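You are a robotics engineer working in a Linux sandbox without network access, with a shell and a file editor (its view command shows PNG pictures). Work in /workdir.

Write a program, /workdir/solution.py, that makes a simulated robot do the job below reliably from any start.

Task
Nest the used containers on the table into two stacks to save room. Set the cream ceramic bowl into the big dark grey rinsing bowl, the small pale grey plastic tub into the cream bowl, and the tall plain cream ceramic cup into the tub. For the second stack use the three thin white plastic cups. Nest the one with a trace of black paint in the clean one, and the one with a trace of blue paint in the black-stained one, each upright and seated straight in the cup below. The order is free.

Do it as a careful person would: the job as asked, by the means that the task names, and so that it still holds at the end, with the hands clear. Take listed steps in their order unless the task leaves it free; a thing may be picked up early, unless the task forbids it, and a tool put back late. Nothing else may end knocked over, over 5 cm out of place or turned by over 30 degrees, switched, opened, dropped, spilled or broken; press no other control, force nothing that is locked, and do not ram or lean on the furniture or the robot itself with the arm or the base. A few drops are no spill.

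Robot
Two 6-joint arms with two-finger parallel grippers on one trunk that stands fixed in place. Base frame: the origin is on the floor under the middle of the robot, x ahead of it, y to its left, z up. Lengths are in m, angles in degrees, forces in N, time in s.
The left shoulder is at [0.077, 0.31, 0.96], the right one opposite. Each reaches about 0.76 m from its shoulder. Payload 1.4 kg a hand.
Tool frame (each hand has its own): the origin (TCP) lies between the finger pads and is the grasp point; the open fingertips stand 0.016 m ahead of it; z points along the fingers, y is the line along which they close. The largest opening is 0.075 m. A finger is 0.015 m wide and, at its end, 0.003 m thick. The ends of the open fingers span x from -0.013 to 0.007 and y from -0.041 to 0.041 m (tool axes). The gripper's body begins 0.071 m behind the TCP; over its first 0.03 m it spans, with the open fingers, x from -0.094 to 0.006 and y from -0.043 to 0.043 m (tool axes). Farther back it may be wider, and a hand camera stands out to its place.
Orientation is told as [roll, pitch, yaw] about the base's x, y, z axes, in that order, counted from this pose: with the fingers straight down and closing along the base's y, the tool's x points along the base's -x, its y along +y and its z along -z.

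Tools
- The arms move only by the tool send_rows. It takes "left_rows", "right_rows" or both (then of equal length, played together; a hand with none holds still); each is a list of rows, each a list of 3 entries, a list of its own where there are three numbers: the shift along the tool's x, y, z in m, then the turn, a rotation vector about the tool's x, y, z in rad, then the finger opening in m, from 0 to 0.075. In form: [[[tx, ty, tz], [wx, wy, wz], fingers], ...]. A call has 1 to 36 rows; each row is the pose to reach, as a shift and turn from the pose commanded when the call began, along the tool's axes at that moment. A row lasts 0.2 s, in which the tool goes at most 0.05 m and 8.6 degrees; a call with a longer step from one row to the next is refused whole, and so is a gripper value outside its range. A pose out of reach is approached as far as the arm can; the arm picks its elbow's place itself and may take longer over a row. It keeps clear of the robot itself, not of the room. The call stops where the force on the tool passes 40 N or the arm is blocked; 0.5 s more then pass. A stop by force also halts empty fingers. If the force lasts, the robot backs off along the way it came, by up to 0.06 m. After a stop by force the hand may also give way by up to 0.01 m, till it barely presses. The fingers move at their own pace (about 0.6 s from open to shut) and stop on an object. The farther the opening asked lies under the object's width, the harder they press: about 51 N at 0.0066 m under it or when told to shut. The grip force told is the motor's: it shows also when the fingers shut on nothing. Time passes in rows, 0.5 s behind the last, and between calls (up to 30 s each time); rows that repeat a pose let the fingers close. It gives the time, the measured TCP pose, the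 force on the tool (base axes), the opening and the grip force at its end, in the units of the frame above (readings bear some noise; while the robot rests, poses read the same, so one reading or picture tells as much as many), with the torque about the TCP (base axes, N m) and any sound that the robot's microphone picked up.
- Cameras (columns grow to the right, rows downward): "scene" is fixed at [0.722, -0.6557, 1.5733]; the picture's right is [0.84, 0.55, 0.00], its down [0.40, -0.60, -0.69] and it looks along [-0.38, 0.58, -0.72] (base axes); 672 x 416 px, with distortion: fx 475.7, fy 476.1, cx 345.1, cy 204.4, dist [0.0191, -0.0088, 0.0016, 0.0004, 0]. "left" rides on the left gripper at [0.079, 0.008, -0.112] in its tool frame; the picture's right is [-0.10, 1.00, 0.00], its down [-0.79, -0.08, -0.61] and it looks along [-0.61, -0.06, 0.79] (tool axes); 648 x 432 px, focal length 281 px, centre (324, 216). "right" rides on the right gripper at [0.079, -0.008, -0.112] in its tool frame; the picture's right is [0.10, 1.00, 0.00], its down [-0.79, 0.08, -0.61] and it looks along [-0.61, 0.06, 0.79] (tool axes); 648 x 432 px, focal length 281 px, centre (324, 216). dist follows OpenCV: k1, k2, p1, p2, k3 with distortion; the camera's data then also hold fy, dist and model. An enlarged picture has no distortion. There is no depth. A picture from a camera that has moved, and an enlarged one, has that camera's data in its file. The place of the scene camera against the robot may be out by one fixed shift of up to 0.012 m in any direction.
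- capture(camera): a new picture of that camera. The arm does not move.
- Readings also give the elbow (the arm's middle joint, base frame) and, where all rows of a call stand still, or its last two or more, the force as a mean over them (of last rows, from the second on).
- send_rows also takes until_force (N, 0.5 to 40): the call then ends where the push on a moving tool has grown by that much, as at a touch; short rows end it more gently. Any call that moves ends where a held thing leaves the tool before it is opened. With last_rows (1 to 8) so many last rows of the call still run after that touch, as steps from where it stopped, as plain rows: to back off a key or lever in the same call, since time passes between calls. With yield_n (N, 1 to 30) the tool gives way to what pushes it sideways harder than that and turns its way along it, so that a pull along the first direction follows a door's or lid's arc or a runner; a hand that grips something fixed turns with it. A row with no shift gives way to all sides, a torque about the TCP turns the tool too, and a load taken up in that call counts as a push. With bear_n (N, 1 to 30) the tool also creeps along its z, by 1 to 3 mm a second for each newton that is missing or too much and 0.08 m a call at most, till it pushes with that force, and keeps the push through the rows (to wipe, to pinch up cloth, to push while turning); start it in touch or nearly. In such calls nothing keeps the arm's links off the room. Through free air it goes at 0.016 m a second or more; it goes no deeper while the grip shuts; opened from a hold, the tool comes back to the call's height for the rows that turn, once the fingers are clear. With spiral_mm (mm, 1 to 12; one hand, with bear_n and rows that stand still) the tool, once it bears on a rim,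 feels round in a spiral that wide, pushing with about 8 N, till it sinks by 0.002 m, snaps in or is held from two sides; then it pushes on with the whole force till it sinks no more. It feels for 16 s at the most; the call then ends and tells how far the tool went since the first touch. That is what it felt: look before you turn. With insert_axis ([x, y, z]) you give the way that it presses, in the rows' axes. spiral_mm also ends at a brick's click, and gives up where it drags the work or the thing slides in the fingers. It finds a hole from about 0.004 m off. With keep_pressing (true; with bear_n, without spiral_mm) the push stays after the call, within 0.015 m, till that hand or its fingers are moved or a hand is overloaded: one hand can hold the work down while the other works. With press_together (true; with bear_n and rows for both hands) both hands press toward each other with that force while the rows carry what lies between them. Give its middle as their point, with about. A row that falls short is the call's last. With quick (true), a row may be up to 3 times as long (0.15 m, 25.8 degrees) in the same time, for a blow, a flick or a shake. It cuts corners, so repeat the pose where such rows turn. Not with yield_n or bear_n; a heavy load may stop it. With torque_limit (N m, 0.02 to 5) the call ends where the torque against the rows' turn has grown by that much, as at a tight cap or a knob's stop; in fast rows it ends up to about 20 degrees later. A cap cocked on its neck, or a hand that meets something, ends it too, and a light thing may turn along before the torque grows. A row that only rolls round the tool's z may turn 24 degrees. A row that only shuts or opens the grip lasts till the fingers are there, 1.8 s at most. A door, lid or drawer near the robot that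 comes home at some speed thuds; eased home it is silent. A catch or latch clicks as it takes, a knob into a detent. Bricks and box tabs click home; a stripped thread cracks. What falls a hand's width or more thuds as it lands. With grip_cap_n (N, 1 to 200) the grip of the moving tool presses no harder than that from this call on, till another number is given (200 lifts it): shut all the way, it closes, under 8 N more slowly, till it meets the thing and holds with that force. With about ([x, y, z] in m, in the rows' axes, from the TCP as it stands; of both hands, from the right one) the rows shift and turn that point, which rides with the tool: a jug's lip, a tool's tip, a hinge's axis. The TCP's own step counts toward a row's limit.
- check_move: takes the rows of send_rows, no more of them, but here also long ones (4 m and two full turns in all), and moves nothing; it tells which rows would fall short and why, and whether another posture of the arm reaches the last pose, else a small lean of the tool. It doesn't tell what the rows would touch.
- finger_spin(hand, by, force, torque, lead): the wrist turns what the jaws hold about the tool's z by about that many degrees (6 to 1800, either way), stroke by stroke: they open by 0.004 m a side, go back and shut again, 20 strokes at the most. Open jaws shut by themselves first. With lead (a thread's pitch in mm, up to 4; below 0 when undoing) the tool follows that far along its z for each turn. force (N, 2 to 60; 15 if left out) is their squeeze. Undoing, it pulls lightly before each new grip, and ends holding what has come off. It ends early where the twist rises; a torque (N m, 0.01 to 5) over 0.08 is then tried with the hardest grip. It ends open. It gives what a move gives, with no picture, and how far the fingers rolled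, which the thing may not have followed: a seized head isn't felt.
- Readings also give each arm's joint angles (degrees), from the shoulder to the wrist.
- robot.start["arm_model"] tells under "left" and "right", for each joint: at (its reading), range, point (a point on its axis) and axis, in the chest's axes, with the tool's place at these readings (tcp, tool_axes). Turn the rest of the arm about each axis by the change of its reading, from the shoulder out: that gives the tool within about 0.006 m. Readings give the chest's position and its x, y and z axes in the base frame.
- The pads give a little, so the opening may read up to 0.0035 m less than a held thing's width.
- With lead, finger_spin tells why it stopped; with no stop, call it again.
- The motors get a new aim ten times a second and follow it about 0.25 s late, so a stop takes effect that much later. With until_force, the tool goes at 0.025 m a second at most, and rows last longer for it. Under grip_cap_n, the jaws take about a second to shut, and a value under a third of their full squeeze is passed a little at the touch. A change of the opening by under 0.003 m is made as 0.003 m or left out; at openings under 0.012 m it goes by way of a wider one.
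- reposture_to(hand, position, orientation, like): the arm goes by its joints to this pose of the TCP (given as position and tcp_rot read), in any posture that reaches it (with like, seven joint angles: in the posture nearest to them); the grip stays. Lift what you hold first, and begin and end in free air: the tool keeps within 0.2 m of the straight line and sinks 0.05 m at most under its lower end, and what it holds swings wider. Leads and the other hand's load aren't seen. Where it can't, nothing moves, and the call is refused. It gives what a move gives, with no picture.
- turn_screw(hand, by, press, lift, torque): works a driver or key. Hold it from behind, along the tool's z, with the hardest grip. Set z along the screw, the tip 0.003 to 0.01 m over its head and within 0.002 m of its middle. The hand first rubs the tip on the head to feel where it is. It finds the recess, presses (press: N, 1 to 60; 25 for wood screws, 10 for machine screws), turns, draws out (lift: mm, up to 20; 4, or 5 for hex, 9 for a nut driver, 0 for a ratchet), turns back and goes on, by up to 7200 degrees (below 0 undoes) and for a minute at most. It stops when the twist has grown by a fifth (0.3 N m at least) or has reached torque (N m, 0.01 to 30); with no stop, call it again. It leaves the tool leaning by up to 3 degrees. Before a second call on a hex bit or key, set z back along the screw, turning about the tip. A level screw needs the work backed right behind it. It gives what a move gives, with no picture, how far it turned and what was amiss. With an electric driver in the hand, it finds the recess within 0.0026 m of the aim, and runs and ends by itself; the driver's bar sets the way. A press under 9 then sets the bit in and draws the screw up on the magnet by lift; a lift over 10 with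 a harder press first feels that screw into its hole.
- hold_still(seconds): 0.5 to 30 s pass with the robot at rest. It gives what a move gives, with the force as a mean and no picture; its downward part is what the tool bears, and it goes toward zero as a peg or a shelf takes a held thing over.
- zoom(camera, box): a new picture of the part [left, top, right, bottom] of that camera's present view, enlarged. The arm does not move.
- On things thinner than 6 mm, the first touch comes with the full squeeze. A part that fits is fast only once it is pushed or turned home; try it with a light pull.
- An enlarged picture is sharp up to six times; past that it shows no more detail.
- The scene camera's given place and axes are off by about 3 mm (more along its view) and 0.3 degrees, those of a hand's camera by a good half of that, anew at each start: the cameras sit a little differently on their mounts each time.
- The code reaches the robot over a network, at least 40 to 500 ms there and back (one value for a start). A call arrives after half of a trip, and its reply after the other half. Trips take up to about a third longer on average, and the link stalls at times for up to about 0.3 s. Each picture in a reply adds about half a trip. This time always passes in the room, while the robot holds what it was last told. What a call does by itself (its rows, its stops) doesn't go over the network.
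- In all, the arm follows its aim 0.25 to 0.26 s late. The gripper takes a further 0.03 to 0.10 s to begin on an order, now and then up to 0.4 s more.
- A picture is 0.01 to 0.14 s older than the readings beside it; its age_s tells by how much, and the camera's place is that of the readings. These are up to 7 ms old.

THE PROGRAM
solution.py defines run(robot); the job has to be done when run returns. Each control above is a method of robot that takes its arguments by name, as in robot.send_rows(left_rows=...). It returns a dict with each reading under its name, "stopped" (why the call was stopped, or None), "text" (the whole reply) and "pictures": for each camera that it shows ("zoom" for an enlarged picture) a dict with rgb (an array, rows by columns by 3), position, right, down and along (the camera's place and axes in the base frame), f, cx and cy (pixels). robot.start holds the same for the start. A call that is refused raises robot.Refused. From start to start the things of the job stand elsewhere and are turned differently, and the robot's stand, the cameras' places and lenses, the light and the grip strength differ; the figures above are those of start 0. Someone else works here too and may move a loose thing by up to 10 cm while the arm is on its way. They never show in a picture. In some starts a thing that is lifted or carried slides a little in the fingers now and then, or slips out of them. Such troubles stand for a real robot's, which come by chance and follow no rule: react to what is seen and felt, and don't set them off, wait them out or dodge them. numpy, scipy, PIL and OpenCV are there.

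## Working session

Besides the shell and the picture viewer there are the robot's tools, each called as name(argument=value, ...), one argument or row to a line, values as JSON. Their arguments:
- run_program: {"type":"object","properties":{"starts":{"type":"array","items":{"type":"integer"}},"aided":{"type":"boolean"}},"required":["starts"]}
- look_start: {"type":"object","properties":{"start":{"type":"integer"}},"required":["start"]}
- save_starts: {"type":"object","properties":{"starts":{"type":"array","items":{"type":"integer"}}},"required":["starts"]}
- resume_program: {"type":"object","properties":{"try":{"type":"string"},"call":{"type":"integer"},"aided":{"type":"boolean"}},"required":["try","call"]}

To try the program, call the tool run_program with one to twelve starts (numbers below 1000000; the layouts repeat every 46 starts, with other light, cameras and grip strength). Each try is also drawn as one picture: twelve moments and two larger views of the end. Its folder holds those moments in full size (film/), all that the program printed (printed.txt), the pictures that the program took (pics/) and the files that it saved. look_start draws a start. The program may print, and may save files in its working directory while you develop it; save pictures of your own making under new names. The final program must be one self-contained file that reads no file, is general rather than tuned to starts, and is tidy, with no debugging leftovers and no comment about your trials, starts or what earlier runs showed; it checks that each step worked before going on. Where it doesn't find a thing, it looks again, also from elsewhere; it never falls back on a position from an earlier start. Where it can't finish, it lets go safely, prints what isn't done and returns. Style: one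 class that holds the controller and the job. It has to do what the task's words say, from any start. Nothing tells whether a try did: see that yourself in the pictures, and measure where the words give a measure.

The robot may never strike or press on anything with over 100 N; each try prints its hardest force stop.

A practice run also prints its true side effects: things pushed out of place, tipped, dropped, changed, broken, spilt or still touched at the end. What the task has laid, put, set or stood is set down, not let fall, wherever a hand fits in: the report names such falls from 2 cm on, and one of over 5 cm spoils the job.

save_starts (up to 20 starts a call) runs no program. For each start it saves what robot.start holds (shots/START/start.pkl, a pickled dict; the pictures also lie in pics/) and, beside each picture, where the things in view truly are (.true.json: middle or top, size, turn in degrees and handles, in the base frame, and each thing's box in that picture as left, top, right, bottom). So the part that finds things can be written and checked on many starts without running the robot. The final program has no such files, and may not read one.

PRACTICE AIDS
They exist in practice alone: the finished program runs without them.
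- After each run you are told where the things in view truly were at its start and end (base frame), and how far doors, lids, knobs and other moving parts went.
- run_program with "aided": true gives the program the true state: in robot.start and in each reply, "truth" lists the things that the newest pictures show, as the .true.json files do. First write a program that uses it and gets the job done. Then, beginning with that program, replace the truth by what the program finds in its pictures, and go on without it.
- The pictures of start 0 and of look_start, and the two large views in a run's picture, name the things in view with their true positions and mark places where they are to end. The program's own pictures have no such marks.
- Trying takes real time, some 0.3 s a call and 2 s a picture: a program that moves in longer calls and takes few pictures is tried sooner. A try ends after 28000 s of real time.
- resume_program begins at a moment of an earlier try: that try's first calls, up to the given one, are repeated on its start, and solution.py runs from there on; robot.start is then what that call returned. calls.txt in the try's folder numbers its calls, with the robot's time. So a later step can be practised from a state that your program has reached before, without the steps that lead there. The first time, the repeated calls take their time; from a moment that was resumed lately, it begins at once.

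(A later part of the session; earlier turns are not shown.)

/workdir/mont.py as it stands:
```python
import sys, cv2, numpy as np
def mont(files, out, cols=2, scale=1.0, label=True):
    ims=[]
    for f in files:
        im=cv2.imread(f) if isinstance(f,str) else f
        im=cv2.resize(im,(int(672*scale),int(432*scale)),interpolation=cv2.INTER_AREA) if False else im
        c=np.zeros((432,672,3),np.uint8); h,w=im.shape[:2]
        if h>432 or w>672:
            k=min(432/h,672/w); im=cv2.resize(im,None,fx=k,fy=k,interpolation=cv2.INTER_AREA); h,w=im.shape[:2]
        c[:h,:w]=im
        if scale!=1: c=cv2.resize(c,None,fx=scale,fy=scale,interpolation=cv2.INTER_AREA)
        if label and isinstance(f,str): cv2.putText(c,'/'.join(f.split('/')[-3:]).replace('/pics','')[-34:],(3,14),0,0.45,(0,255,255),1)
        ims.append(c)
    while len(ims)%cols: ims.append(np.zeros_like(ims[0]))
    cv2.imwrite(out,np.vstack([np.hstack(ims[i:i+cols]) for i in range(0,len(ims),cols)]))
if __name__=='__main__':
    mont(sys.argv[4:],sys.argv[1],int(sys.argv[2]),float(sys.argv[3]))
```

run_program(
  starts=[20,21,22,23,24],
)

```text
start 20: the program ran to its end; ended at 450 s after 259 calls; force stops 0; side effects: none; picture: runs/029_start20/film.png
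truly, at the start (base frame, m): blank bowl middle [0.403, 0.341, 0.778], turned -107.0 degrees; grey rinsing bowl middle [0.492, -0.03, 0.782], turned -2.0 degrees; shard tub middle [0.58, 0.2, 0.78], turned -90.0 degrees; blank cup middle [0.662, -0.069, 0.795], turned 6.0 degrees; black paint cup middle [0.384, -0.304, 0.778], turned -112.0 degrees; mixing cup middle [0.552, -0.177, 0.778], turned -159.0 degrees; blue paint cup middle [0.521, -0.377, 0.778], turned 139.0 degrees; kitchen scale tare button middle [0.668, 0.169, 0.769], slid to -0.0 (shut 0.0, open 0.002)
truly, at the end (base frame, m): blank bowl middle [0.494, -0.029, 0.788], turned -162.0 degrees; grey rinsing bowl middle [0.492, -0.028, 0.782], turned -3.0 degrees; shard tub middle [0.493, -0.027, 0.806], turned -113.0 degrees; blank cup middle [0.492, -0.028, 0.824], turned -5.0 degrees; black paint cup middle [0.552, -0.177, 0.81], turned -91.0 degrees; mixing cup middle [0.552, -0.177, 0.778], turned -159.0 degrees; blue paint cup middle [0.552, -0.177, 0.842], turned -180.0 degrees; blank tile middle [0.45, -0.65, 0.754], turned -90.0 degrees
truly, parts that move: kitchen scale tare button slides from 0 (shut) to 2 (open) mm: -0 at the start, -0 to -0 on the way, -0 at the end; lilac turntable turns from 0 (shut) to 360 (open) degrees: -0 at the start, -0 to -0 on the way, -0 at the end

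start 21: the program ran to its end; ended at 435 s after 258 calls; force stops 0; side effects: none; picture: runs/029_start21/film.png
truly, at the start (base frame, m): blank bowl middle [0.428, 0.205, 0.778], turned 22.0 degrees; grey rinsing bowl middle [0.495, -0.074, 0.782], turned 2.0 degrees; shard tub middle [0.58, 0.15, 0.78], turned -90.0 degrees; blank cup middle [0.689, -0.278, 0.795], turned 17.0 degrees; black paint cup middle [0.384, -0.292, 0.778], turned -39.0 degrees; mixing cup middle [0.487, -0.24, 0.778], turned 77.0 degrees; blue paint cup middle [0.517, -0.419, 0.778], turned 156.0 degrees; rubber stamp middle [0.67, 0.43, 0.789], turned -90.0 degrees
truly, at the end (base frame, m): blank bowl middle [0.493, -0.073, 0.789], turned -16.0 degrees; grey rinsing bowl middle [0.496, -0.073, 0.782], turned 2.0 degrees; shard tub middle [0.494, -0.072, 0.807], turned -104.0 degrees; blank cup middle [0.494, -0.073, 0.825], turned 48.0 degrees; black paint cup middle [0.487, -0.243, 0.81], turned -41.0 degrees; mixing cup middle [0.487, -0.243, 0.778], turned 76.0 degrees; blue paint cup middle [0.487, -0.243, 0.843], turned 177.0 degrees; blank tile middle [0.45, -0.7, 0.754], turned -90.0 degrees
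truly, parts that move: kitchen scale tare button slides from 0 (shut) to 2 (open) mm: -0 at the start, -0 to -0 on the way, -0 at the end; lilac turntable turns from 0 (shut) to 360 (open) degrees: -0 at the start, -0 to -0 on the way, -0 at the end

start 22: the program ran to its end; ended at 449 s after 269 calls; force stops 0; side effects: none; picture: runs/029_start22/film.png
truly, at the start (base frame, m): blank bowl middle [0.431, 0.319, 0.778], turned -159.0 degrees; grey rinsing bowl middle [0.492, 0.025, 0.782], turned -92.0 degrees; shard tub middle [0.63, 0.2, 0.78], turned -90.0 degrees; blank cup middle [0.703, -0.022, 0.795], turned 57.0 degrees; black paint cup middle [0.458, -0.161, 0.778], turned -115.0 degrees; mixing cup middle [0.6, -0.141, 0.778], turned -9.0 degrees; blue paint cup middle [0.564, -0.325, 0.778], turned -92.0 degrees
truly, at the end (base frame, m): blank bowl middle [0.5, 0.025, 0.786], turned 163.0 degrees; grey rinsing bowl middle [0.5, 0.029, 0.782], turned -92.0 degrees; shard tub middle [0.499, 0.027, 0.804], turned -115.0 degrees; blank cup middle [0.499, 0.027, 0.822], turned 49.0 degrees; black paint cup middle [0.604, -0.143, 0.809], turned -120.0 degrees; mixing cup middle [0.604, -0.143, 0.778], turned -10.0 degrees; blue paint cup middle [0.604, -0.143, 0.842], turned -56.0 degrees
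truly, parts that move: kitchen scale tare button slides from 0 (shut) to 2 (open) mm: -0 at the start, -0 to -0 on the way, -0 at the end; lilac turntable turns from 0 (shut) to 360 (open) degrees: -0 at the start, -0 to -0 on the way, -0 at the end

start 23: the program ran to its end; ended at 356 s after 232 calls; force stops 0; side effects: none; picture: runs/029_start23/film.png
truly, at the start (base frame, m): blank bowl middle [0.436, 0.255, 0.778], turned -17.0 degrees; grey rinsing bowl middle [0.477, -0.029, 0.782], turned -93.0 degrees; shard tub middle [0.63, 0.15, 0.78], turned -90.0 degrees; blank cup middle [0.711, -0.068, 0.795], turned -32.0 degrees; black paint cup middle [0.434, -0.323, 0.778], turned -133.0 degrees; mixing cup middle [0.561, -0.224, 0.778], turned 169.0 degrees; blue paint cup middle [0.594, -0.32, 0.778], turned 81.0 degrees
truly, at the end (base frame, m): blank bowl middle [0.48, -0.035, 0.79], turned -51.0 degrees; grey rinsing bowl middle [0.48, -0.029, 0.782], turned -93.0 degrees; shard tub middle [0.481, -0.034, 0.807], turned -118.0 degrees; blank cup middle [0.48, -0.034, 0.826], turned -33.0 degrees; black paint cup middle [0.566, -0.225, 0.809], turned -122.0 degrees; mixing cup middle [0.566, -0.225, 0.778], turned 167.0 degrees; blue paint cup middle [0.566, -0.226, 0.841], turned 85.0 degrees
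truly, parts that move: kitchen scale tare button slides from 0 (shut) to 2 (open) mm: -0 at the start, -0 to -0 on the way, -0 at the end; lilac turntable turns from 0 (shut) to 360 (open) degrees: -0 at the start, -0 to -0 on the way, -0 at the end

start 24: the program ran to its end; ended at 387 s after 290 calls; force stops 0; side effects: none; picture: runs/029_start24/film.png
truly, at the start (base frame, m): blank bowl middle [0.691, 0.388, 0.778], turned -43.0 degrees; grey rinsing bowl middle [0.544, 0.115, 0.782], turned 124.0 degrees; shard tub middle [0.764, 0.156, 0.78], turned -135.0 degrees; blank cup middle [0.56, -0.246, 0.795], turned -122.0 degrees; black paint cup middle [0.377, 0.002, 0.778], turned 136.0 degrees; mixing cup middle [0.412, -0.185, 0.778], turned 162.0 degrees; blue paint cup middle [0.278, -0.221, 0.778], turned -42.0 degrees; leopard spotted pot middle [0.396, -0.449, 0.845], turned -135.0 degrees
truly, at the end (base frame, m): blank bowl middle [0.544, 0.111, 0.787], turned -78.0 degrees; grey rinsing bowl middle [0.543, 0.114, 0.782], turned 124.0 degrees; shard tub middle [0.543, 0.11, 0.804], turned -129.0 degrees; blank cup middle [0.544, 0.112, 0.823], turned -88.0 degrees; black paint cup middle [0.412, -0.185, 0.809], turned 101.0 degrees; mixing cup middle [0.412, -0.185, 0.778], turned 160.0 degrees; blue paint cup middle [0.413, -0.185, 0.84], turned -31.0 degrees; lid middle [0.29, -0.788, 0.893], turned -145.0 degrees; foam dabber middle [0.275, -0.622, 0.756], turned -29.0 degrees; water jug middle [0.163, -0.841, 0.822], turned -125.0 degrees; blank tile middle [0.071, -0.354, 0.754], turned -135.0 degrees; leopard spotted pot middle [0.396, -0.449, 0.845], turned -135.0 degrees; paint bottle middle [0.29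, -0.788, 0.824], turned -145.0 degrees; lilac turntable middle [0.378, -0.454, 0.782], turned to -0.0 degrees (shut 0.0, open 360.0); blank plate middle [0.0, -0.792, 0.76], turned -135.0 degrees; banding wheel middle [0.378, -0.454, 0.761], turned -135.0 degrees
truly, parts that move: lilac turntable turns from 0 (shut) to 360 (open) degrees: -0 at the start, -0 to -0 on the way, -0 at the end; kitchen scale tare button slides from 0 (shut) to 2 (open) mm: -0 at the start, -0 to -0 on the way, -0 at the end
Setback: the fingers didn't get hold of the blue cup.
Setback: the fingers didn't get hold of the blue cup.
```

```bash
cd /workdir && cp solution.py final_v2.py; sed -n '195,262p' runs/029_start24/calls.txt | awk '{printf "%s:%s:%s ", $1,$2,substr($4,1,4)}'; echo; ls runs/029_start24/pics | grep png | tail -32 | tr '\n' ' '
```

```text
195:288.2:send 196:289.2:send 197:289.3:capt 198:289.9:zoom 199:291.2:send 200:291.3:capt 201:292.8:send 202:293.8:send 203:294.8:send 204:295.8:send 205:296.8:send 206:297.8:send 207:297.9:capt 208:299.4:send 209:300.4:send 210:301.4:send 211:302.4:send 212:304.5:send 213:306.3:send 214:307.9:send 215:308.0:capt 216:310.4:send 217:311.4:send 218:311.5:capt 219:312.6:send 220:313.4:send 221:314.2:send 222:315.0:send 223:316.0:send 224:316.1:capt 225:317.2:send 226:318.3:send 227:319.1:send 228:319.2:capt 229:321.1:send 230:322.7:send 231:323.7:send 232:324.5:send 233:324.6:capt 234:325.8:send 235:326.6:send 236:327.4:send 237:328.4:send 238:329.4:send 239:329.5:capt 240:330.8:send 241:331.9:send 242:332.7:send 243:332.8:capt 244:334.7:send 245:336.3:send 246:338.6:send 247:338.7:capt 248:340.7:send 249:341.9:send 250:342.0:capt 251:343.8:send 252:345.0:send 253:345.1:capt 254:347.1:send 255:348.9:send 256:349.0:capt 257:351.3:send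 258:353.6:send 259:354.6:send 260:354.6:capt 261:356.7:send 262:357.7:send 
201_right.png 208_right.png 211_right.png 214_right.png 217_right.png 222_right.png 226_right.png 229_right.png 230_zoom.png 232_right.png 240_right.png 248_right.png 251_right.png 258_right.png 262_right.png 267_right.png 274_right.png 278_right.png 282_right.png 285_right.png 288_right.png 292_right.png 296_right.png 299_right.png 300_zoom.png 304_right.png 307_right.png 314_right.png 322_right.png 326_scene.png 327_zoom.png 328_zoom.png 
```

```bash
cd /workdir && cmp solution.py final_v2.py && wc -l solution.py && ls runs | tail -8 && ls runs/029_start24 && cat runs/029_start24/printed.txt | head -50
```

```text
1680 solution.py
028_start97
028_start98
028_start99
029_start20
029_start21
029_start22
029_start23
029_start24
calls.txt
film
film.png
pics
printed.txt
solution.py
Setback: the fingers didn't get hold of the blue cup.
Setback: the fingers didn't get hold of the blue cup.
```

```bash
cd /workdir && P=runs/029_start24/pics; ls $P | tail -40 | tr '\n' ' '; python3 mont.py pics/m.png 3 0.8 $P/248_right.png $P/251_right.png $P/258_right.png $P/262_right.png $P/267_right.png $P/274_right.png $P/278_right.png $P/282_right.png $P/285_right.png; sed -n 245,290p runs/029_start24/calls.txt | cut -c1-220
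```

```text
251_right.json 251_right.png 258_right.json 258_right.png 262_right.json 262_right.png 267_right.json 267_right.png 274_right.json 274_right.png 278_right.json 278_right.png 282_right.json 282_right.png 285_right.json 285_right.png 288_right.json 288_right.png 292_right.json 292_right.png 296_right.json 296_right.png 299_right.json 299_right.png 300_zoom.json 300_zoom.png 304_right.json 304_right.png 307_right.json 307_right.png 314_right.json 314_right.png 322_right.json 322_right.png 326_scene.json 326_scene.png 327_zoom.json 327_zoom.png 328_zoom.json 328_zoom.png 245 336.3 s send_rows
246 338.6 s send_rows
247 338.7 s capture
248 340.7 s send_rows
249 341.9 s send_rows
250 342.0 s capture
251 343.8 s send_rows
252 345.0 s send_rows
253 345.1 s capture
254 347.1 s send_rows
255 348.9 s send_rows
256 349.0 s capture
257 351.3 s send_rows
258 353.6 s send_rows
259 354.6 s send_rows
260 354.6 s capture
261 356.7 s send_rows
262 357.7 s send_rows
263 357.8 s capture
264 358.5 s zoom
265 359.9 s send_rows
266 361.1 s send_rows
267 362.1 s send_rows
268 362.2 s capture
269 363.8 s send_rows
270 364.8 s send_rows
271 364.9 s capture
272 366.5 s send_rows
273 367.5 s send_rows
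274 368.5 s send_rows
275 369.5 s send_rows
276 370.6 s send_rows
277 370.6 s capture
278 372.1 s send_rows
279 373.1 s send_rows
280 374.1 s send_rows
281 375.1 s send_rows
282 377.2 s send_rows
283 379.0 s send_rows
284 380.8 s send_rows
285 380.9 s capture
286 384.9 s send_rows
287 385.9 s send_rows
288 386.0 s capture
289 386.2 s zoom
290 386.8 s zoom
```

View /workdir/pics/m.png

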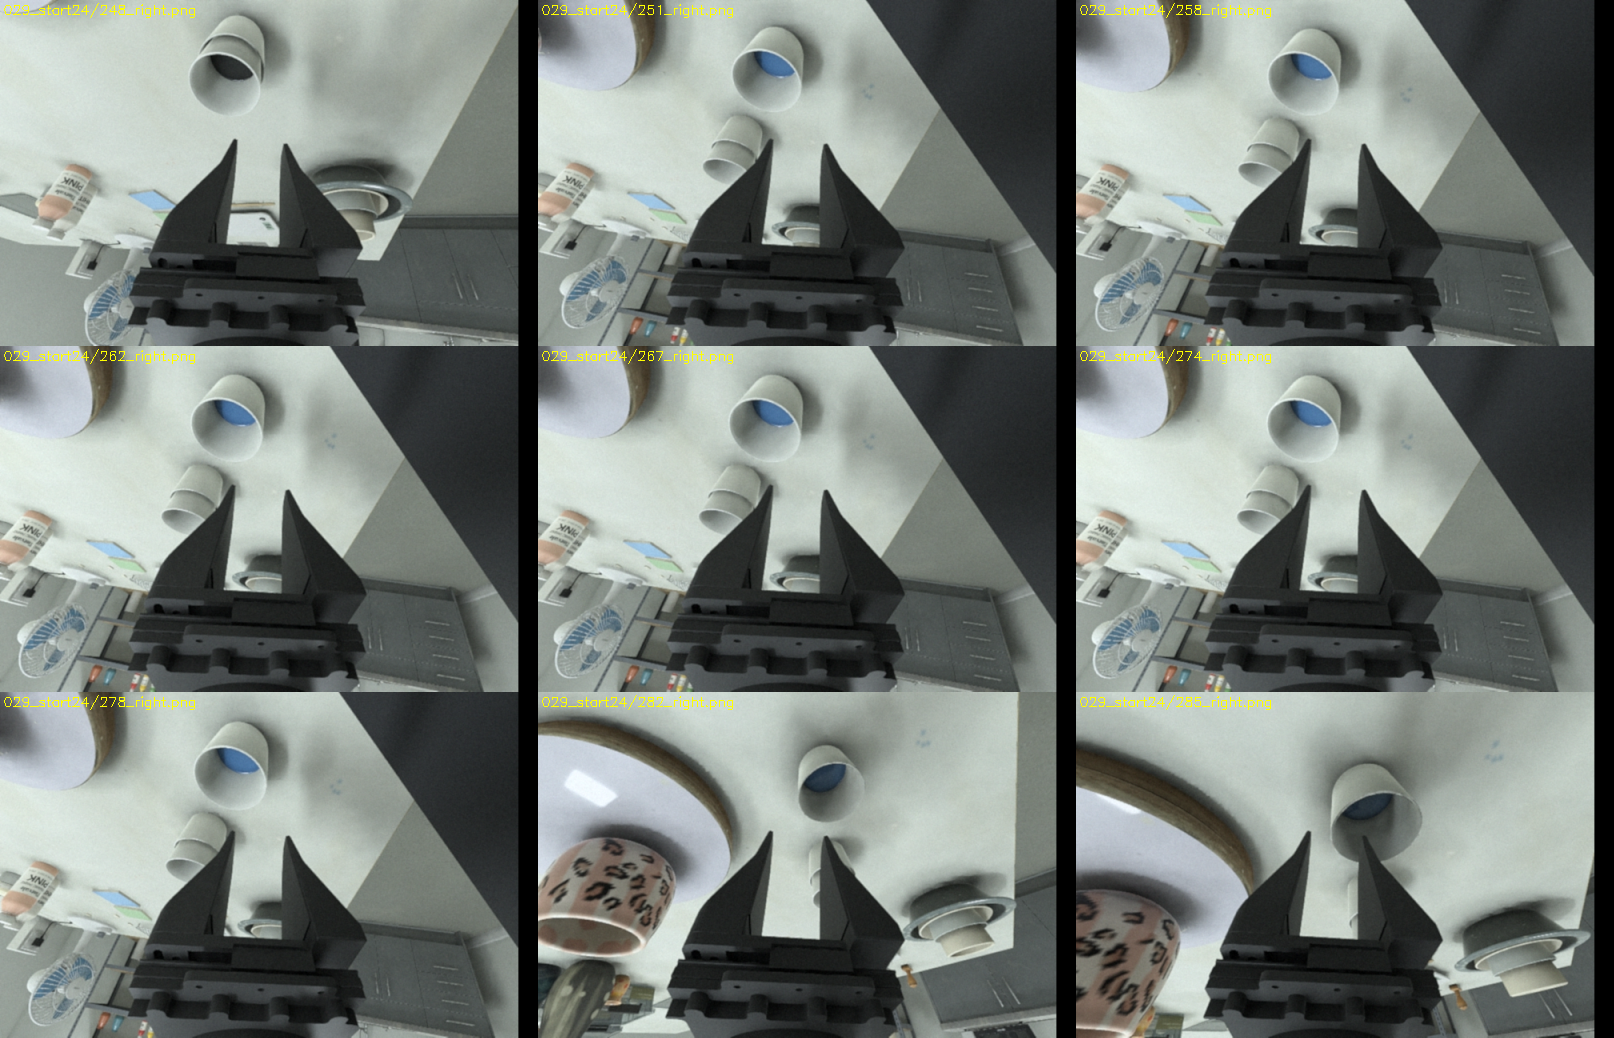

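```bash
cd /workdir && cat src/f_job.py
```

```text
    # ------------------------------------------------------------------------------------------- planning

    def risk(self, arm, tools, opening, things):
        """The cost of tool poses: strain on the arm, and nearness of the gripper to things and to the table."""
        cost = self.strain(arm, tools)
        able = np.isfinite(cost)
        housing, fingers = apply(tools[able], HOUSING), apply(tools[able], both_fingers(opening))
        cost[able] += 4 * shortfall(clearance(housing, things) - 0.008, 0.027) \
            + 6 * shortfall(housing[..., 2].min(-1) - TABLE - 0.008, 0.045) \
            + 2 * shortfall(clearance(fingers, things) - 0.0005, 0.012)
        return cost

    @staticmethod
    def spun(pose, count=72):
        """A container's pose, turned about its own axis in even steps."""
        return pose @ frame(np.zeros(3), turn(np.outer(np.linspace(0, 2 * np.pi, count, endpoint=False), UP)))

    @staticmethod
    def seat(thing, host):
        """The pose of a thing that stands in its host."""
        foot = foot_of(host)
        hub = foot + host.shape.hub * host.pose[:3, 2]
        return frame([hub[0], hub[1], foot[2] + thing.shape.seat + thing.shape.height])

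    @staticmethod
    def is_inside(thing, host):
        """Whether a thing's foot is in the mouth of a host."""
        off_axis, height = radial(host, foot_of(thing))
        return off_axis < 0.4 * host.shape.radius and height < -0.005

    def is_seated(self, thing, host):
        """Whether a thing stands upright in its host, and as deep as it goes."""
        miss = apply(inverse(host.pose), foot_of(thing)) + UP * (host.shape.height - thing.shape.seat)
        height, lean = (0.006, 4.0) if thing.kind == "cup" else (0.008, 8.0)
        return np.linalg.norm(miss[:2]) < 0.015 and abs(miss[2]) < height and lean_of(thing.pose) < lean

    def approach_gap(self, thing):
        """How much wider than the wall the fingers open: only a little where a host's wall is next to it."""
        hosts = [other for other in self.standing_things(thing) if apart(thing, other) < other.shape.radius]
        rim = apply(thing.pose, ring(thing.shape, thing.shape.radius, 0.0))
        return NARROW_GAP if clearance(rim[None], hosts)[0] < 0.029 else WIDE_GAP

    def pick_costs(self, arm, thing, hold, opening):
        tools, others = self.spun(thing.pose) @ hold, self.standing_things(thing)
        cost = self.risk(arm, tools, opening, others)
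        able = np.isfinite(cost)
        hovers = self.within_reach(arm, shifted(tools[able], 0.05 * thing.pose[:3, 2] - 0.06 * tools[able, :3, 2]))
        cost[able] += 0.3 * self.risk(arm, hovers, opening, others)
        return tools, cost

    def place_costs(self, arm, thing, pose, hold, width):
        tools = self.spun(pose) @ hold
        cost = self.risk(arm, tools, width + RELEASE_GAPS[-1], self.standing_things(thing))
        return tools, cost + 0.5 * self.strain(arm, shifted(tools, 0.07 * UP))

    def plan(self, thing, pose, styles=((1.0, 0),)):
        """The best pinch that serves to lift a thing and, if a pose is given, to set it down there.

        A style is a share of the full depth and a skew.
        """
        best, gap = Record(cost=np.inf), self.approach_gap(thing)
        for (share, skew), arm, tilt, side in product(styles, self.arms, TILTS, (-1, 1)):
            choice = (thing, arm, tilt, side)
            cost = ((tilt - 20) / 30) ** 2 + 0.2 * arm.parked + 5 * (1 - share) ** 2 + (skew / 25) ** 2 \
                + 0.5 * self.tried[choice] ** 2
            if cost < best.cost:
                hold, width = pinch(thing.shape, side, tilt, share * thing.shape.pinch, skew)
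                tools, picks = self.pick_costs(arm, thing, hold, width + gap)
                cost += picks.min()
            if cost < best.cost and pose is not None:
                cost += self.place_costs(arm, thing, pose, hold, width)[1].min()
            if cost < best.cost:
                best = Record(cost=cost, arm=arm, width=width, opening=width + gap, choice=choice,
                              hold=inverse(thing.pose) @ tools[picks.argmin()])
        return best

    # --------------------------------------------------------------------------------- picking and placing

    def grasp(self, plan, thing):
        """Bring the fingers round a thing's wall and shut them."""
        arm, depth = plan.arm, thing.shape.pinch

        def goal(out, back=0.0):
            tool = thing.pose @ plan.hold
            return self.within_reach(arm, shifted(tool, out * up_the_wall(thing, tool) - back * tool[:3, 2]))

        self.tried[plan.choice] += 1
        arm.opening = plan.opening
        self.travel(arm, goal(depth + 0.03, 0.06))
        self.confirm(arm, thing)
        self.follow(arm, [goal(depth + 0.016)], CAREFUL)
        self.settle(arm, goal(depth + 0.012), 0.003)
        self.confirm(arm, thing)
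        self.follow(arm, [goal(depth / 2)], GENTLE)
        self.follow(arm, [goal(0.0)], GENTLE)
        self.settle(arm, goal(0.0), 0.002, 1)
        self.confirm(arm, thing)
        self.note("grasp", arm, (inverse(goal(0.0)) @ self.tool(arm))[:3, 3])  # DEV
        self.open_to(arm, 0.0)
        if not EMPTY_WIDTH < self.width(arm) < plan.width + 0.012:
            self.open_to(arm, plan.opening)
            raise Setback(f"the fingers didn't get hold of the {thing.name}")
        # Shutting draws the wall to the middle between the fingers.
        arm.load, arm.grip, arm.origin = thing, inverse(self.tool(arm)) @ thing.pose, thing.pose
        arm.grip[1, 3] = inverse(plan.hold)[1, 3]
        thing.host = None
        self.note_load_change(arm)

    @staticmethod
    def note_load_change(arm):
        """A change of load bends the arm anew."""
        arm.doubt[:6, :6] += np.diag(np.radians([0.05, 0.15, 0.2, 0.6, 0.6, 0.4]) ** 2)

    def carrying_poses(self, arm, pose):
        """Chooses how to turn the load for setting it down; gives the tool's pose as a function of the load's place."""
        tools, costs = self.place_costs(arm, arm.load, pose, inverse(arm.grip), self.width(arm))
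        if np.isinf(costs.min()):
            return None
        chosen = tools[costs.argmin(), :3, :3]

        def tool_for(place):
            axes = chosen @ arm.grip[:3, :3]
            lean = np.cross(axes[:, 2], UP)
            return frame(place, turn(unit(lean) * np.arcsin(np.linalg.norm(lean))) @ axes) @ inverse(arm.grip)

        return tool_for

    def place(self, arm, host):
        """Set the load into its host."""
        thing = arm.load
        tool_for = self.carrying_poses(arm, self.seat(thing, host))
        if tool_for is None:
            self.put_down(arm)
            raise Setback(f"the {thing.name} can't be set into the {host.name} as it is held")
        depth, bias = host.shape.height - thing.shape.seat, np.zeros(3)
        step, play = (0.005, 0.0012) if thing.kind == "cup" else (0.009, 0.003)

        def goal(rise):
            return self.within_reach(arm, tool_for(self.seat(thing, host)[:3, 3] - bias + rise * UP))

        def miss(rise):
            return foot_of(thing) + bias - apply(self.seat(thing, host), (rise - thing.shape.height) * UP)

        def is_level(rise):
            return abs(miss(rise)[2]) < 0.0035

        def go_to(rise, tries):
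            """Gives the sum of the misses, which is how far the arm has been strained."""
            strained = np.zeros(3)
            for _ in range(tries):
                if is_level(rise) and np.linalg.norm(miss(rise)[:2]) < play:
                    break
                aim = miss(0.0)[2] if is_level(rise) else rise
                self.follow(arm, [goal(aim)], GENTLE)
                self.note("down", arm, np.r_[miss(rise), rise])  # DEV
                strained += miss(aim)
            return strained

        def hover():
            for _ in range(4):
                go_to(depth + 0.008, 3)
                self.confirm(arm, host)
                if np.linalg.norm(miss(0.0)[:2]) < play and miss(depth)[2] > 0:
                    break

        def sinks(patience):
            strained = np.zeros(3)
            for rise in np.arange(0.008, depth + step, step)[::-1]:
                strained += go_to(min(rise, miss(0.0)[2]), 2)
                if np.linalg.norm(strained) > patience and miss(rise)[2] > 0.002:
                    return False
            return True

        if not self.is_inside(thing, host):
            if goal(0.0)[2, 2] > -np.cos(np.radians(38)):
                self.travel(arm, self.stand_back(arm, goal(depth + 0.028)))
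                self.confirm(arm, host)
            self.travel(arm, goal(depth + 0.028))
            self.confirm(arm, host)
            go_to(depth + 0.015, 2)
            self.confirm(arm, host)
            bias = 0.7 * self.cross_check(thing, host)
            self.note("bias", arm, bias)  # DEV
            hover()
        for patience in (0.016, 0.022, 0.03):
            if sinks(patience):
                break
            self.note("caught", arm, miss(0.0))  # DEV
            hover()
        else:
            raise Setback(f"the {thing.name} catches on the {host.name}")
        self.look(arm)
        self.touch_down(arm, self.seat(thing, host)[2, 3])
        self.let_go(arm)
        thing.host = host
        self.inspect(thing, self.look(arm))

    def touch_down(self, arm, height):
        """Lower the load in short steps till it stands, with its rim at about this height."""
        stalls, left = 0, arm.load.pose[2, 3] - height
        while left > -0.004 and stalls < (1 if left < 0.003 else 3):
            before = left
            self.follow(arm, [shifted(self.tool(arm), -0.003 * UP)], GENTLE)
            left = arm.load.pose[2, 3] - height
            stalls = stalls + 1 if before - left < 0.0018 else 0
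            self.note("touch", arm, [before - left, left])  # DEV

    def let_go(self, arm):
        """Open as far as there is room, and draw the fingers off along the wall."""
        thing, tool, width = arm.load, self.tool(arm), self.width(arm)
        others = self.standing_things()
        gap = next((gap for gap in RELEASE_GAPS if clearance(apply(tool, both_fingers(width + gap)), others) > 0.003),
                   RELEASE_GAPS[-1])
        arm.load = None
        self.open_to(arm, width + gap)
        self.note_load_change(arm)
        clear = self.within_reach(arm, shifted(tool, (thing.shape.pinch + 0.02) * up_the_wall(thing, tool)))
        self.follow(arm, [clear], GENTLE)
        self.follow(arm, [shifted(clear, 0.005 * UP - 0.06 * clear[:3, 2])], CAREFUL)

    def free_spot(self, arm, thing, wanted):
        """A pose on the bare table, as near as may be to a wanted place, where the arm can set a thing down."""
        form, others = thing.shape, self.standing_things(thing)
        steps = box_points(*[np.arange(-0.15, 0.151, 0.015)] * 2, [0.0])
        poses = frame(np.r_[wanted[:2], TABLE + form.height] + steps[np.argsort(np.linalg.norm(steps, axis=1))])
        for pose in poses:
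            spot = body(thing.kind, pose)
            if all(apart(spot, other) > form.radius + other.shape.radius + 0.025 for other in others) \
                    and np.linalg.norm((pose[:3, 3] - arm.links.foot)[:2]) < 0.66 \
                    and looks_bare(self.whole_scene, spot, self.things):
                return pose
        return None

    def put_down(self, arm):
        """Set the load back on the table."""
        thing = arm.load
        pose = self.free_spot(arm, thing, arm.origin[:3, 3])
        pose = stood_up(arm.origin, thing.shape, arm.origin[:3, 3] + UP) if pose is None else pose
        tool_for = self.carrying_poses(arm, pose) or (lambda place: shifted(self.tool(arm), place - thing.pose[:3, 3]))
        self.travel(arm, self.within_reach(arm, tool_for(pose[:3, 3] + 0.04 * UP)))
        self.look(arm)
        for rise in (0.02, 0.008):
            self.follow(arm, [self.within_reach(arm, tool_for(pose[:3, 3] + rise * UP))], GENTLE)
        self.touch_down(arm, pose[2, 3])
        self.let_go(arm)
        thing.pose = stood_up(thing.pose, thing.shape, thing.pose[:3, 3] + UP)
        self.confirm(arm, thing)

    def fetch(self, plan, thing):
        """Draw a thing that stands too far off for a good grip nearer, just over the table."""
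        arm = plan.arm
        self.grasp(plan, thing)
        tool = self.tool(arm)
        wanted = thing.pose[:3, 3] - 0.09 * posture(arm.links, tool).outward
        ways = np.array([thing.pose[:3, 3] + turn(UP * np.radians(angle)) @ (wanted - thing.pose[:3, 3]) * share
                         for share in (1.0, 0.75, 0.5) for angle in (0, 20, -20, 40, -40)]) - thing.pose[:3, 3]
        points = np.concatenate([HOUSING, apply(arm.grip, skin(thing.shape))])
        gaps = np.min([clearance(apply(shifted(tool, share * ways), points), self.standing_things())
                       for share in (0.5, 1.0)], 0)
        way = ways[np.argmax(np.minimum(gaps, 0.025))]
        self.follow(arm, [shifted(tool, 0.2 * way + 0.008 * UP), shifted(tool, way + 0.008 * UP)], GENTLE)
        self.touch_down(arm, TABLE + thing.shape.height)
        self.let_go(arm)
        thing.pose = stood_up(thing.pose, thing.shape, thing.pose[:3, 3] + UP)
        self.confirm(arm, thing)

    # -------------------------------------------------------------------------------------------- the job

    def inspect(self, thing, view):
        """Check that a thing sits in its host, from more sides where in doubt; if it doesn't, it is to be set anew."""
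        seen = False
        for around in (None, 0, 35):
            if around is not None:
                view = self.look_at(thing.pose[:3, 3], distance=0.22, steepest=35, around=around)
            if view and self.measure(view, thing, doubt_of(0.004, [4, 4, 0.1])):
                seen = True
                self.note("seat", self.arms[0], np.r_[apply(inverse(thing.host.pose), foot_of(thing)) + UP * thing.host.shape.height, lean_of(thing.pose) / 1000, view.measure_result.support / 10])  # DEV
                if self.is_seated(thing, thing.host):
                    return self.line_up(thing)
        if not seen:
            self.give_up_place(thing, "isn't where it was set")
        thing.host = None
        raise Setback(f"the {thing.name} doesn't sit straight")

    def line_up(self, thing):
        """Nested cups share their axis, so the top one tells where the light ones under it have been dragged."""
        if thing.kind == "cup":
            for cup in self.stack_of(self.base_of(thing)):
                cup.pose = frame([*foot_of(thing)[:2], cup.pose[2, 3]])

    def name_cups(self):
        """Tell the plastic cups apart by what lies on their floors."""
        cups = [thing for thing in self.things if thing.kind == "cup"]
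        for (steepest, around), cup in product(((25, 0), (15, 0), (25, 35), (25, -35)), cups):
            paints = [paint_of(other) for other in cups]
            if paints.count("black") == paints.count("blue") == 1:
                break
            in_doubt = cup.name == "cup" and (paint_of(cup) in (None, "clean") or paints.count(paint_of(cup)) > 1)
            if in_doubt and cup in self.standing_things() and self.stack_of(cup) == [cup] and not is_fallen(cup):
                view = self.look_at(cup.pose[:3, 3], steepest=steepest, around=around)
                for other in cups:
                    seen = view and other in self.standing_things() and self.check_place(view, other)
                    if seen:
                        other.marks = other.marks + floor_marks(view, other, self.things)
                    elif seen is False and other is cup:
                        self.give_up_place(self.base_of(cup), "is no longer where it was")
        paints = [paint_of(cup) for cup in cups]
        unseen = {"clean", "black", "blue"} - set(paints)
        for cup, paint in zip(cups, paints):
            paint = next(iter(unseen)) if paint is None and len(unseen) == 1 else paint
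            cup.name = f"{paint} cup" if paint and paints.count(paint) < 2 else "cup"
        if any(cup.name == "cup" for cup in cups):
            raise Setback("the plastic cups can't be told apart")

    def advance(self, thing, host):
        """Do the next step toward having a thing in its host."""
        for arm in self.arms:
            if arm.load is thing:
                return self.place(arm, host)
            if arm.load:
                return self.put_down(arm)
        plan = self.plan(thing, self.seat(thing, host))
        fallen = is_fallen(thing)
        direct = plan.cost < 7 or fallen or foot_of(thing)[2] > TABLE + 0.008
        if not direct:
            nearer = self.plan(thing, None, list(product((1.0, 0.7, 0.5), (0, 15, 30, 45))))
            direct = nearer.cost > plan.cost - 2
            plan = plan if direct else nearer
        if np.isinf(plan.cost):
            raise Setback(f"the {thing.name} is out of reach")
        if not plan.arm.tied:
            self.tie(plan.arm)
        elif direct:
            self.grasp(plan, thing)
            inside = self.is_inside(thing, host)
            # A plastic cup may be wedged in its host and take it along, so it is only eased.
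            eased = inside and thing.kind == "cup" and not fallen
            self.rise(plan.arm, 0.015 if eased else 0.035)
            if (inside or fallen) and not eased:
                self.lift_clear(plan.arm)
            self.look(plan.arm)
        else:
            self.fetch(plan, thing)
        return None

    def lift_clear(self, arm):
        """Take a hand straight up, out of what it or its load may be in."""
        lowest = lowest_of(arm.load) if arm.load else self.tool(arm)[2, 3] - 0.02
        tops = [t.pose[2, 3] for t in self.standing_things() + sum(self.lost, [])
                if np.linalg.norm((t.pose - self.tool(arm))[:2, 3]) < t.shape.radius + 0.1]
        wanted = max(tops, default=TABLE) + 0.025 - lowest
        if wanted > 0.005:
            self.rise(arm, wanted)

    def open_steps(self):
        """The steps that are still to do, as names of a thing and its host."""
        named = {thing.name: thing for thing in self.things}
        return [(guest, host) for guest, host in JOB
                if guest not in named or host not in named or named[guest].host is not named[host]]

    def final_check(self):
        self.clear_the_view()
        for thing in self.standing_things():
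            if thing.host and self.stack_of(thing) == [thing]:
                view = self.close_up_of(thing.host)
                if not (view and self.check_place(view, thing)):
                    view = self.look_at(thing.pose[:3, 3])
                    if view and self.check_place(view, thing) is False:
                        self.give_up_place(self.base_of(thing), "is no longer where it was")
                self.inspect(thing, view)

    def next_step(self, failures):
        """A thing and its host that are ready to be joined; None if there is no such pair."""
        named, steps = {thing.name: thing for thing in self.things}, self.open_steps()
        return next(((named[guest], named[host]) for guest, host in steps if guest in named and host in named
                     and failures[named[guest]] < 6 and all(host != other for other, _ in steps)), None)

    def attempt(self, action, *arguments):
        """Do something that may go wrong; tell whether it went well."""
        try:
            action(*arguments)
            return True
        except (Setback, self.robot.Refused) as trouble:
            print(f"Setback: {trouble}.")
            return False

    def run(self):
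        self.attempt(self.survey)
        failures = Counter()
        while sum(failures.values()) < 25:
            step = self.next_step(failures)
            if self.lost and not self.searched:
                topic, done = "search", self.attempt(self.find_lost)
            elif any(thing.name == "cup" for thing in self.things) and failures["naming"] < 2:
                topic, done = "naming", self.attempt(self.name_cups)
            elif step:
                topic, done = step[0], self.attempt(self.advance, *step)
            elif self.attempt(self.final_check):
                break
            else:
                topic, done = "check", False
            if not done:
                failures[topic] += 1
                for arm in self.arms:
                    self.attempt(self.lift_clear, arm)
        for arm in self.arms:
            for _ in range(2):
                if arm.load:
                    self.attempt(self.put_down, arm)
            if not arm.parked:
                self.attempt(self.park, arm)
        for guest, host in self.open_steps():
            print(f"Not done: the {guest} isn't in the {host}.")


def run(robot):
    Nester(robot).run()
```

```bash
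cd /workdir && cat src/d_head.py; ls runs/029_start24/pics | grep png | tr '\n' ' '; sed -n 205,260p runs/029_start24/calls.txt | cut -c1-220
```

```text
# ------------------------------------------------------------------------------------------ the controller

KINDS = ("basin", "bowl", "tub", "mug", "cup", "cup", "cup")
JOB = (("bowl", "basin"), ("tub", "bowl"), ("mug", "tub"), ("black cup", "clean cup"), ("blue cup", "black cup"))
# Spread of what the readings don't tell: six joint offsets, a shift of the whole arm, and a local rest.
LOCAL_ERROR = doubt_of(0.002, 0.45)
ARM_ERROR = block_diag(np.diag(np.radians([0.4, 0.4, 1.0, 3.5, 2.0, 3.0]) ** 2), np.eye(3) * 0.012 ** 2, LOCAL_ERROR)
TILTS = (20, 10, 30, 0, 40, 50, 55, 60, 65, 70)
WIDE_GAP, NARROW_GAP = 0.03, 0.014
RELEASE_GAPS = (0.026, 0.018, 0.012)
EMPTY_WIDTH = 0.0012
TRAVEL_HEIGHT = TABLE + 0.19
# Metres and degrees for each row.
BRISK, CAREFUL, GENTLE = (0.036, 6.5), (0.022, 5.0), (0.008, 2.5)


class Setback(Exception):
    """A step didn't turn out as it should."""


class Nester:
    """Drives the two arms and does the job."""

    def __init__(self, robot):
        self.robot = robot
        self.last = robot.start
        self.things = []
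        self.lost = [[standing(kind)] for kind in KINDS]
        self.whole_scene = None
        self.searched = False
        self.tried = Counter()
        self.scene_shift = np.zeros(3)
        self.arms = [self.make_arm(hand) for hand in HANDS]

    def make_arm(self, hand):
        arm = Record(hand=hand, links=arm_links(self.last, hand), opening=0.075, load=None, grip=None, origin=None,
                     error=np.zeros(len(ARM_ERROR)), doubt=ARM_ERROR.copy(), tied=False, parked=False)
        arm.seen_at = self.reading(arm)
        arm.mount = inverse(arm.seen_at) @ make_view(self.last["pictures"][hand]).pose
        return arm

    # ------------------------------------------------------------------------------- where the hands are

    def reading(self, arm):
        axes = Rotation.from_euler("xyz", self.last[arm.hand + "_tcp_rot"], degrees=True).as_matrix()
        return frame(self.last[arm.hand + "_position"], axes @ TOOL_DOWN)

    def width(self, arm):
        return self.last[arm.hand + "_width"]

    @staticmethod
    def nearness(arm, readings):
        """How much of the local error that was seen last still holds at these poses."""
        twist = twist_between(arm.seen_at, readings)
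        return np.exp(-np.linalg.norm(twist[..., :3], axis=-1) / 0.2 - np.linalg.norm(twist[..., 3:], axis=-1))

    def error_slopes(self, arm, readings):
        """The twist of the tool that each of the arm's errors makes."""
        joints = posture(arm.links, readings)
        swung = np.concatenate([np.cross(joints.axes, readings[..., None, :3, 3] - joints.places), joints.axes], -1)
        shift = np.broadcast_to(np.eye(6, 3), readings.shape[:-2] + (6, 3))
        local = self.nearness(arm, readings)[..., None, None] * np.eye(6)
        return np.concatenate([np.swapaxes(swung, -1, -2), shift, local], -1)

    def on_map(self, arm, readings):
        return nudged(readings, self.error_slopes(arm, readings) @ arm.error)

    def as_read(self, arm, tools):
        """What the arm would read with its tool at these poses on the map."""
        readings = tools
        for _ in range(3):
            readings = nudged(tools, -self.error_slopes(arm, readings) @ arm.error)
        return readings

    def tool(self, arm):
        return self.on_map(arm, self.reading(arm))

    def spare_reach(self, arm, tools):
        """The reach that is left at poses, both as the arm reads them and as it stands."""
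        return np.minimum(posture(arm.links, self.as_read(arm, tools)).spare, posture(arm.links, tools).spare - 0.005)

    def strain(self, arm, tools):
        """How awkward poses are for an arm; endless where it can't take them."""
        angles = posture(arm.links, np.array([tools, self.as_read(arm, tools)])).angles
        room = np.minimum(angles - arm.links.range[:, 0], arm.links.range[:, 1] - angles).min((0, -1))
        twisted = ((angles[0, ..., 4] - 90) / 90) ** 2 + (angles[0, ..., 5] / 150) ** 2
        return shortfall(room - 2, 15) + 2 * shortfall(self.spare_reach(arm, tools) - 0.003, 0.03) + twisted

    # --------------------------------------------------------------------------------------------- moving

    def send(self, arm, readings):
        """Play poses as rows.  They count from where the tool is read, so its lag is made up for.

        False if the rows ended early only because the opened fingers came off a thing.
        """
        origin = self.reading(arm)
        arm.parked = False
        for first in range(0, len(readings), 36):
            part = readings[first:first + 36]
            rows = [[step[:3, 3].tolist(), turn_of(step[:3, :3]).tolist(), float(arm.opening)]
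                    for step in inverse(origin) @ part]
            self.last = self.robot.send_rows(**{arm.hand + "_rows": rows})
            origin, stopped = part[-1], self.last["stopped"]
            if arm.load:
                before, arm.load.pose = arm.load.pose, self.tool(arm) @ arm.grip
                if self.width(arm) < EMPTY_WIDTH:
                    arm.load.pose = blend(before, arm.load.pose, [0.5])[0]
                    self.give_up_place(arm.load, "slipped out of the fingers")
            if stopped and (arm.load or "left the tool" not in stopped):
                raise Setback(f"the {arm.hand} hand was {stopped}")
            if stopped:
                return False
        return True

    def follow(self, arm, way, pace):
        """Go along poses on the map."""
        way = [self.tool(arm), *way]
        way = np.concatenate([blend(one, other, np.arange(1, 6) / 5) for one, other in zip(way, way[1:])])
        while True:
            way = np.concatenate([[self.tool(arm)], way])
            if self.send(arm, paced(self.as_read(arm, way), self.spare_reach(arm, way), *pace)):
                return
            way = way[np.linalg.norm(twist_between(self.tool(arm), way), axis=1).argmin():]

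    def settle(self, arm, goal, tolerance=0.001, tries=4):
        """Correct small misses, which the joints' friction leaves."""
        for _ in range(tries):
            miss = twist_between(self.tool(arm), goal)
            if np.linalg.norm(miss[:3]) < tolerance and np.linalg.norm(miss[3:]) < 10 * tolerance:
                break
            self.follow(arm, [goal], GENTLE)

    def open_to(self, arm, opening):
        arm.opening = opening
        self.send(arm, np.array([self.reading(arm)] * 4))

    def within_reach(self, arm, tools):
        """The poses, drawn toward the arm where they lie beyond its reach."""
        for _ in range(3):
            lacking = np.maximum(0.006 - self.spare_reach(arm, tools), 0)
            tools = shifted(tools, -lacking[..., None] * posture(arm.links, tools).outward)
        return tools

    def standing_things(self, *but):
        held = [arm.load for arm in self.arms]
        return [thing for thing in self.things if thing not in held and thing not in but]

    def routes(self, arm, start, goal):
        """Ways between two poses, each as legs up, across and down; the lowest come first."""
        middle = swing_between(arm.links, start, goal, 3)[1]
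        outward = posture(arm.links, middle).outward
        neutral = frame(arm.links.foot + 0.38 * outward, heading(np.arctan2(outward[1], outward[0]), 30.0))
        crossings = [swing_between(arm.links, start, goal)]
        if not arm.load:
            crossings.append(np.concatenate([swing_between(arm.links, start, neutral, 13),
                                             swing_between(arm.links, neutral, goal, 13)]))
        far = np.linalg.norm(start[:2, 3] - goal[:2, 3]) > 0.15
        lowest = TRAVEL_HEIGHT if self.lost or (far and not arm.load) else min(start[2, 3], goal[2, 3])
        for across in crossings:
            for height in lowest + np.arange(0, 0.15, 0.015):
                raised = shifted(across, np.maximum(height - across[:, 2, 3], 0)[:, None] * UP)
                raised = self.within_reach(arm, raised)
                yield [blend(start, raised[0], [0.5, 1]), raised, blend(raised[-1], goal, [0.5, 1])]

    def travel(self, arm, goal):
        """Go through free air to a pose, no higher than is needed to clear what stands on the way."""
        for other in self.arms:
            if other is not arm and not other.parked and not other.load:
                self.park(other)
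        self.take_route(arm, goal)

    def headroom(self, arm, tools):
        """How far the gripper and its load keep off the containers and off what may lie on the table."""
        points = np.concatenate([HOUSING, both_fingers(arm.opening)[::3]])
        if arm.load:
            points = np.concatenate([points, apply(arm.grip, skin(arm.load.shape))])
        points = apply(tools, points)
        return np.minimum(clearance(points, self.standing_things()), points[..., 2].min(-1) - TABLE - 0.012)

    def take_route(self, arm, goal):
        best, least = None, np.inf
        for legs in self.routes(arm, self.tool(arm), goal):
            unreachable = np.isinf(self.strain(arm, legs[1][1:-1])).sum()
            cost = max(0.028 - self.headroom(arm, legs[1]).min(), 0) + 0.01 * unreachable
            if cost < least - 0.002:
                best, least = legs, cost
            if least < 0.002:
                break
        for leg in best:
            if np.abs(twist_between(self.tool(arm), leg[-1])).max() > 0.008:
                self.follow(arm, leg, CAREFUL if arm.load else BRISK)

    def rise(self, arm, height):
        goal = self.within_reach(arm, shifted(self.tool(arm), height * UP))
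        for _ in range(3):
            self.follow(arm, [goal], GENTLE)
            if goal[2, 3] - self.tool(arm)[2, 3] < min(0.008, height / 2):
                break

    def stand_back(self, arm, tool):
        """A free pose behind this one, from where the camera sees what is under it, and past the load."""
        ahead = unit(-tool[:3, 0] * [1, 1, 0])
        aside = unit(tool[:3, 1] * [1, 1, 0]) * (-np.sign(arm.grip[1, 3]) if arm.load else 0)
        steps = box_points([0.1, 0.07, 0.04, 0.0], [0.07, 0.035, 0.0], [0.0, 0.03, 0.06])
        tools = self.within_reach(arm, shifted(tool, steps @ np.array([-ahead, aside, UP])))
        cost = self.strain(arm, tools) + 4 * shortfall(self.headroom(arm, tools) - 0.012, 0.02)
        return tools[np.argmin(np.minimum(cost, 100) + steps @ [-12, -10, 10])]

    def park(self, arm):
        """Swing an arm aside, out of the way of the other one and of the scene camera."""
        yaw = -arm.links.sense * np.radians(75)
        place = arm.links.foot + [0.27 * np.cos(yaw), 0.27 * np.sin(yaw), 0.06]
        self.take_route(arm, self.on_map(arm, frame(place, heading(yaw, 5.0))))
        arm.parked = True
000_left.png 000_right.png 000_scene.png 005_scene.png 006_zoom.png 008_zoom.png 009_zoom.png 010_zoom.png 011_zoom.png 012_zoom.png 013_zoom.png 014_zoom.png 015_zoom.png 019_left.png 021_left.png 025_right.png 028_right.png 031_right.png 039_left.png 041_left.png 045_left.png 051_left.png 057_left.png 059_left.png 060_zoom.png 063_left.png 071_left.png 081_left.png 086_left.png 090_left.png 094_left.png 103_left.png 107_left.png 110_left.png 114_left.png 118_left.png 124_left.png 127_left.png 130_left.png 131_zoom.png 135_left.png 141_left.png 150_left.png 157_right.png 160_right.png 164_right.png 168_right.png 173_right.png 177_right.png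 181_right.png 182_zoom.png 185_right.png 191_right.png 201_right.png 208_right.png 211_right.png 214_right.png 217_right.png 222_right.png 226_right.png 229_right.png 230_zoom.png 232_right.png 240_right.png 248_right.png 251_right.png 258_right.png 262_right.png 267_right.png 274_right.png 278_right.png 282_right.png 285_right.png 288_right.png 292_right.png 296_right.png 299_right.png 300_zoom.png 304_right.png 307_right.png 314_right.png 322_right.png 326_scene.png 327_zoom.png 328_zoom.png 205 296.8 s send_rows
206 297.8 s send_rows
207 297.9 s capture
208 299.4 s send_rows
209 300.4 s send_rows
210 301.4 s send_rows
211 302.4 s send_rows
212 304.5 s send_rows
213 306.3 s send_rows
214 307.9 s send_rows
215 308.0 s capture
216 310.4 s send_rows
217 311.4 s send_rows
218 311.5 s capture
219 312.6 s send_rows
220 313.4 s send_rows
221 314.2 s send_rows
222 315.0 s send_rows
223 316.0 s send_rows
224 316.1 s capture
225 317.2 s send_rows
226 318.3 s send_rows
227 319.1 s send_rows
228 319.2 s capture
229 321.1 s send_rows
230 322.7 s send_rows
231 323.7 s send_rows
232 324.5 s send_rows
233 324.6 s capture
234 325.8 s send_rows
235 326.6 s send_rows
236 327.4 s send_rows
237 328.4 s send_rows
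238 329.4 s send_rows
239 329.5 s capture
240 330.8 s send_rows
241 331.9 s send_rows
242 332.7 s send_rows
243 332.8 s capture
244 334.7 s send_rows
245 336.3 s send_rows
246 338.6 s send_rows
247 338.7 s capture
248 340.7 s send_rows
249 341.9 s send_rows
250 342.0 s capture
251 343.8 s send_rows
252 345.0 s send_rows
253 345.1 s capture
254 347.1 s send_rows
255 348.9 s send_rows
256 349.0 s capture
257 351.3 s send_rows
258 353.6 s send_rows
259 354.6 s send_rows
260 354.6 s capture
```

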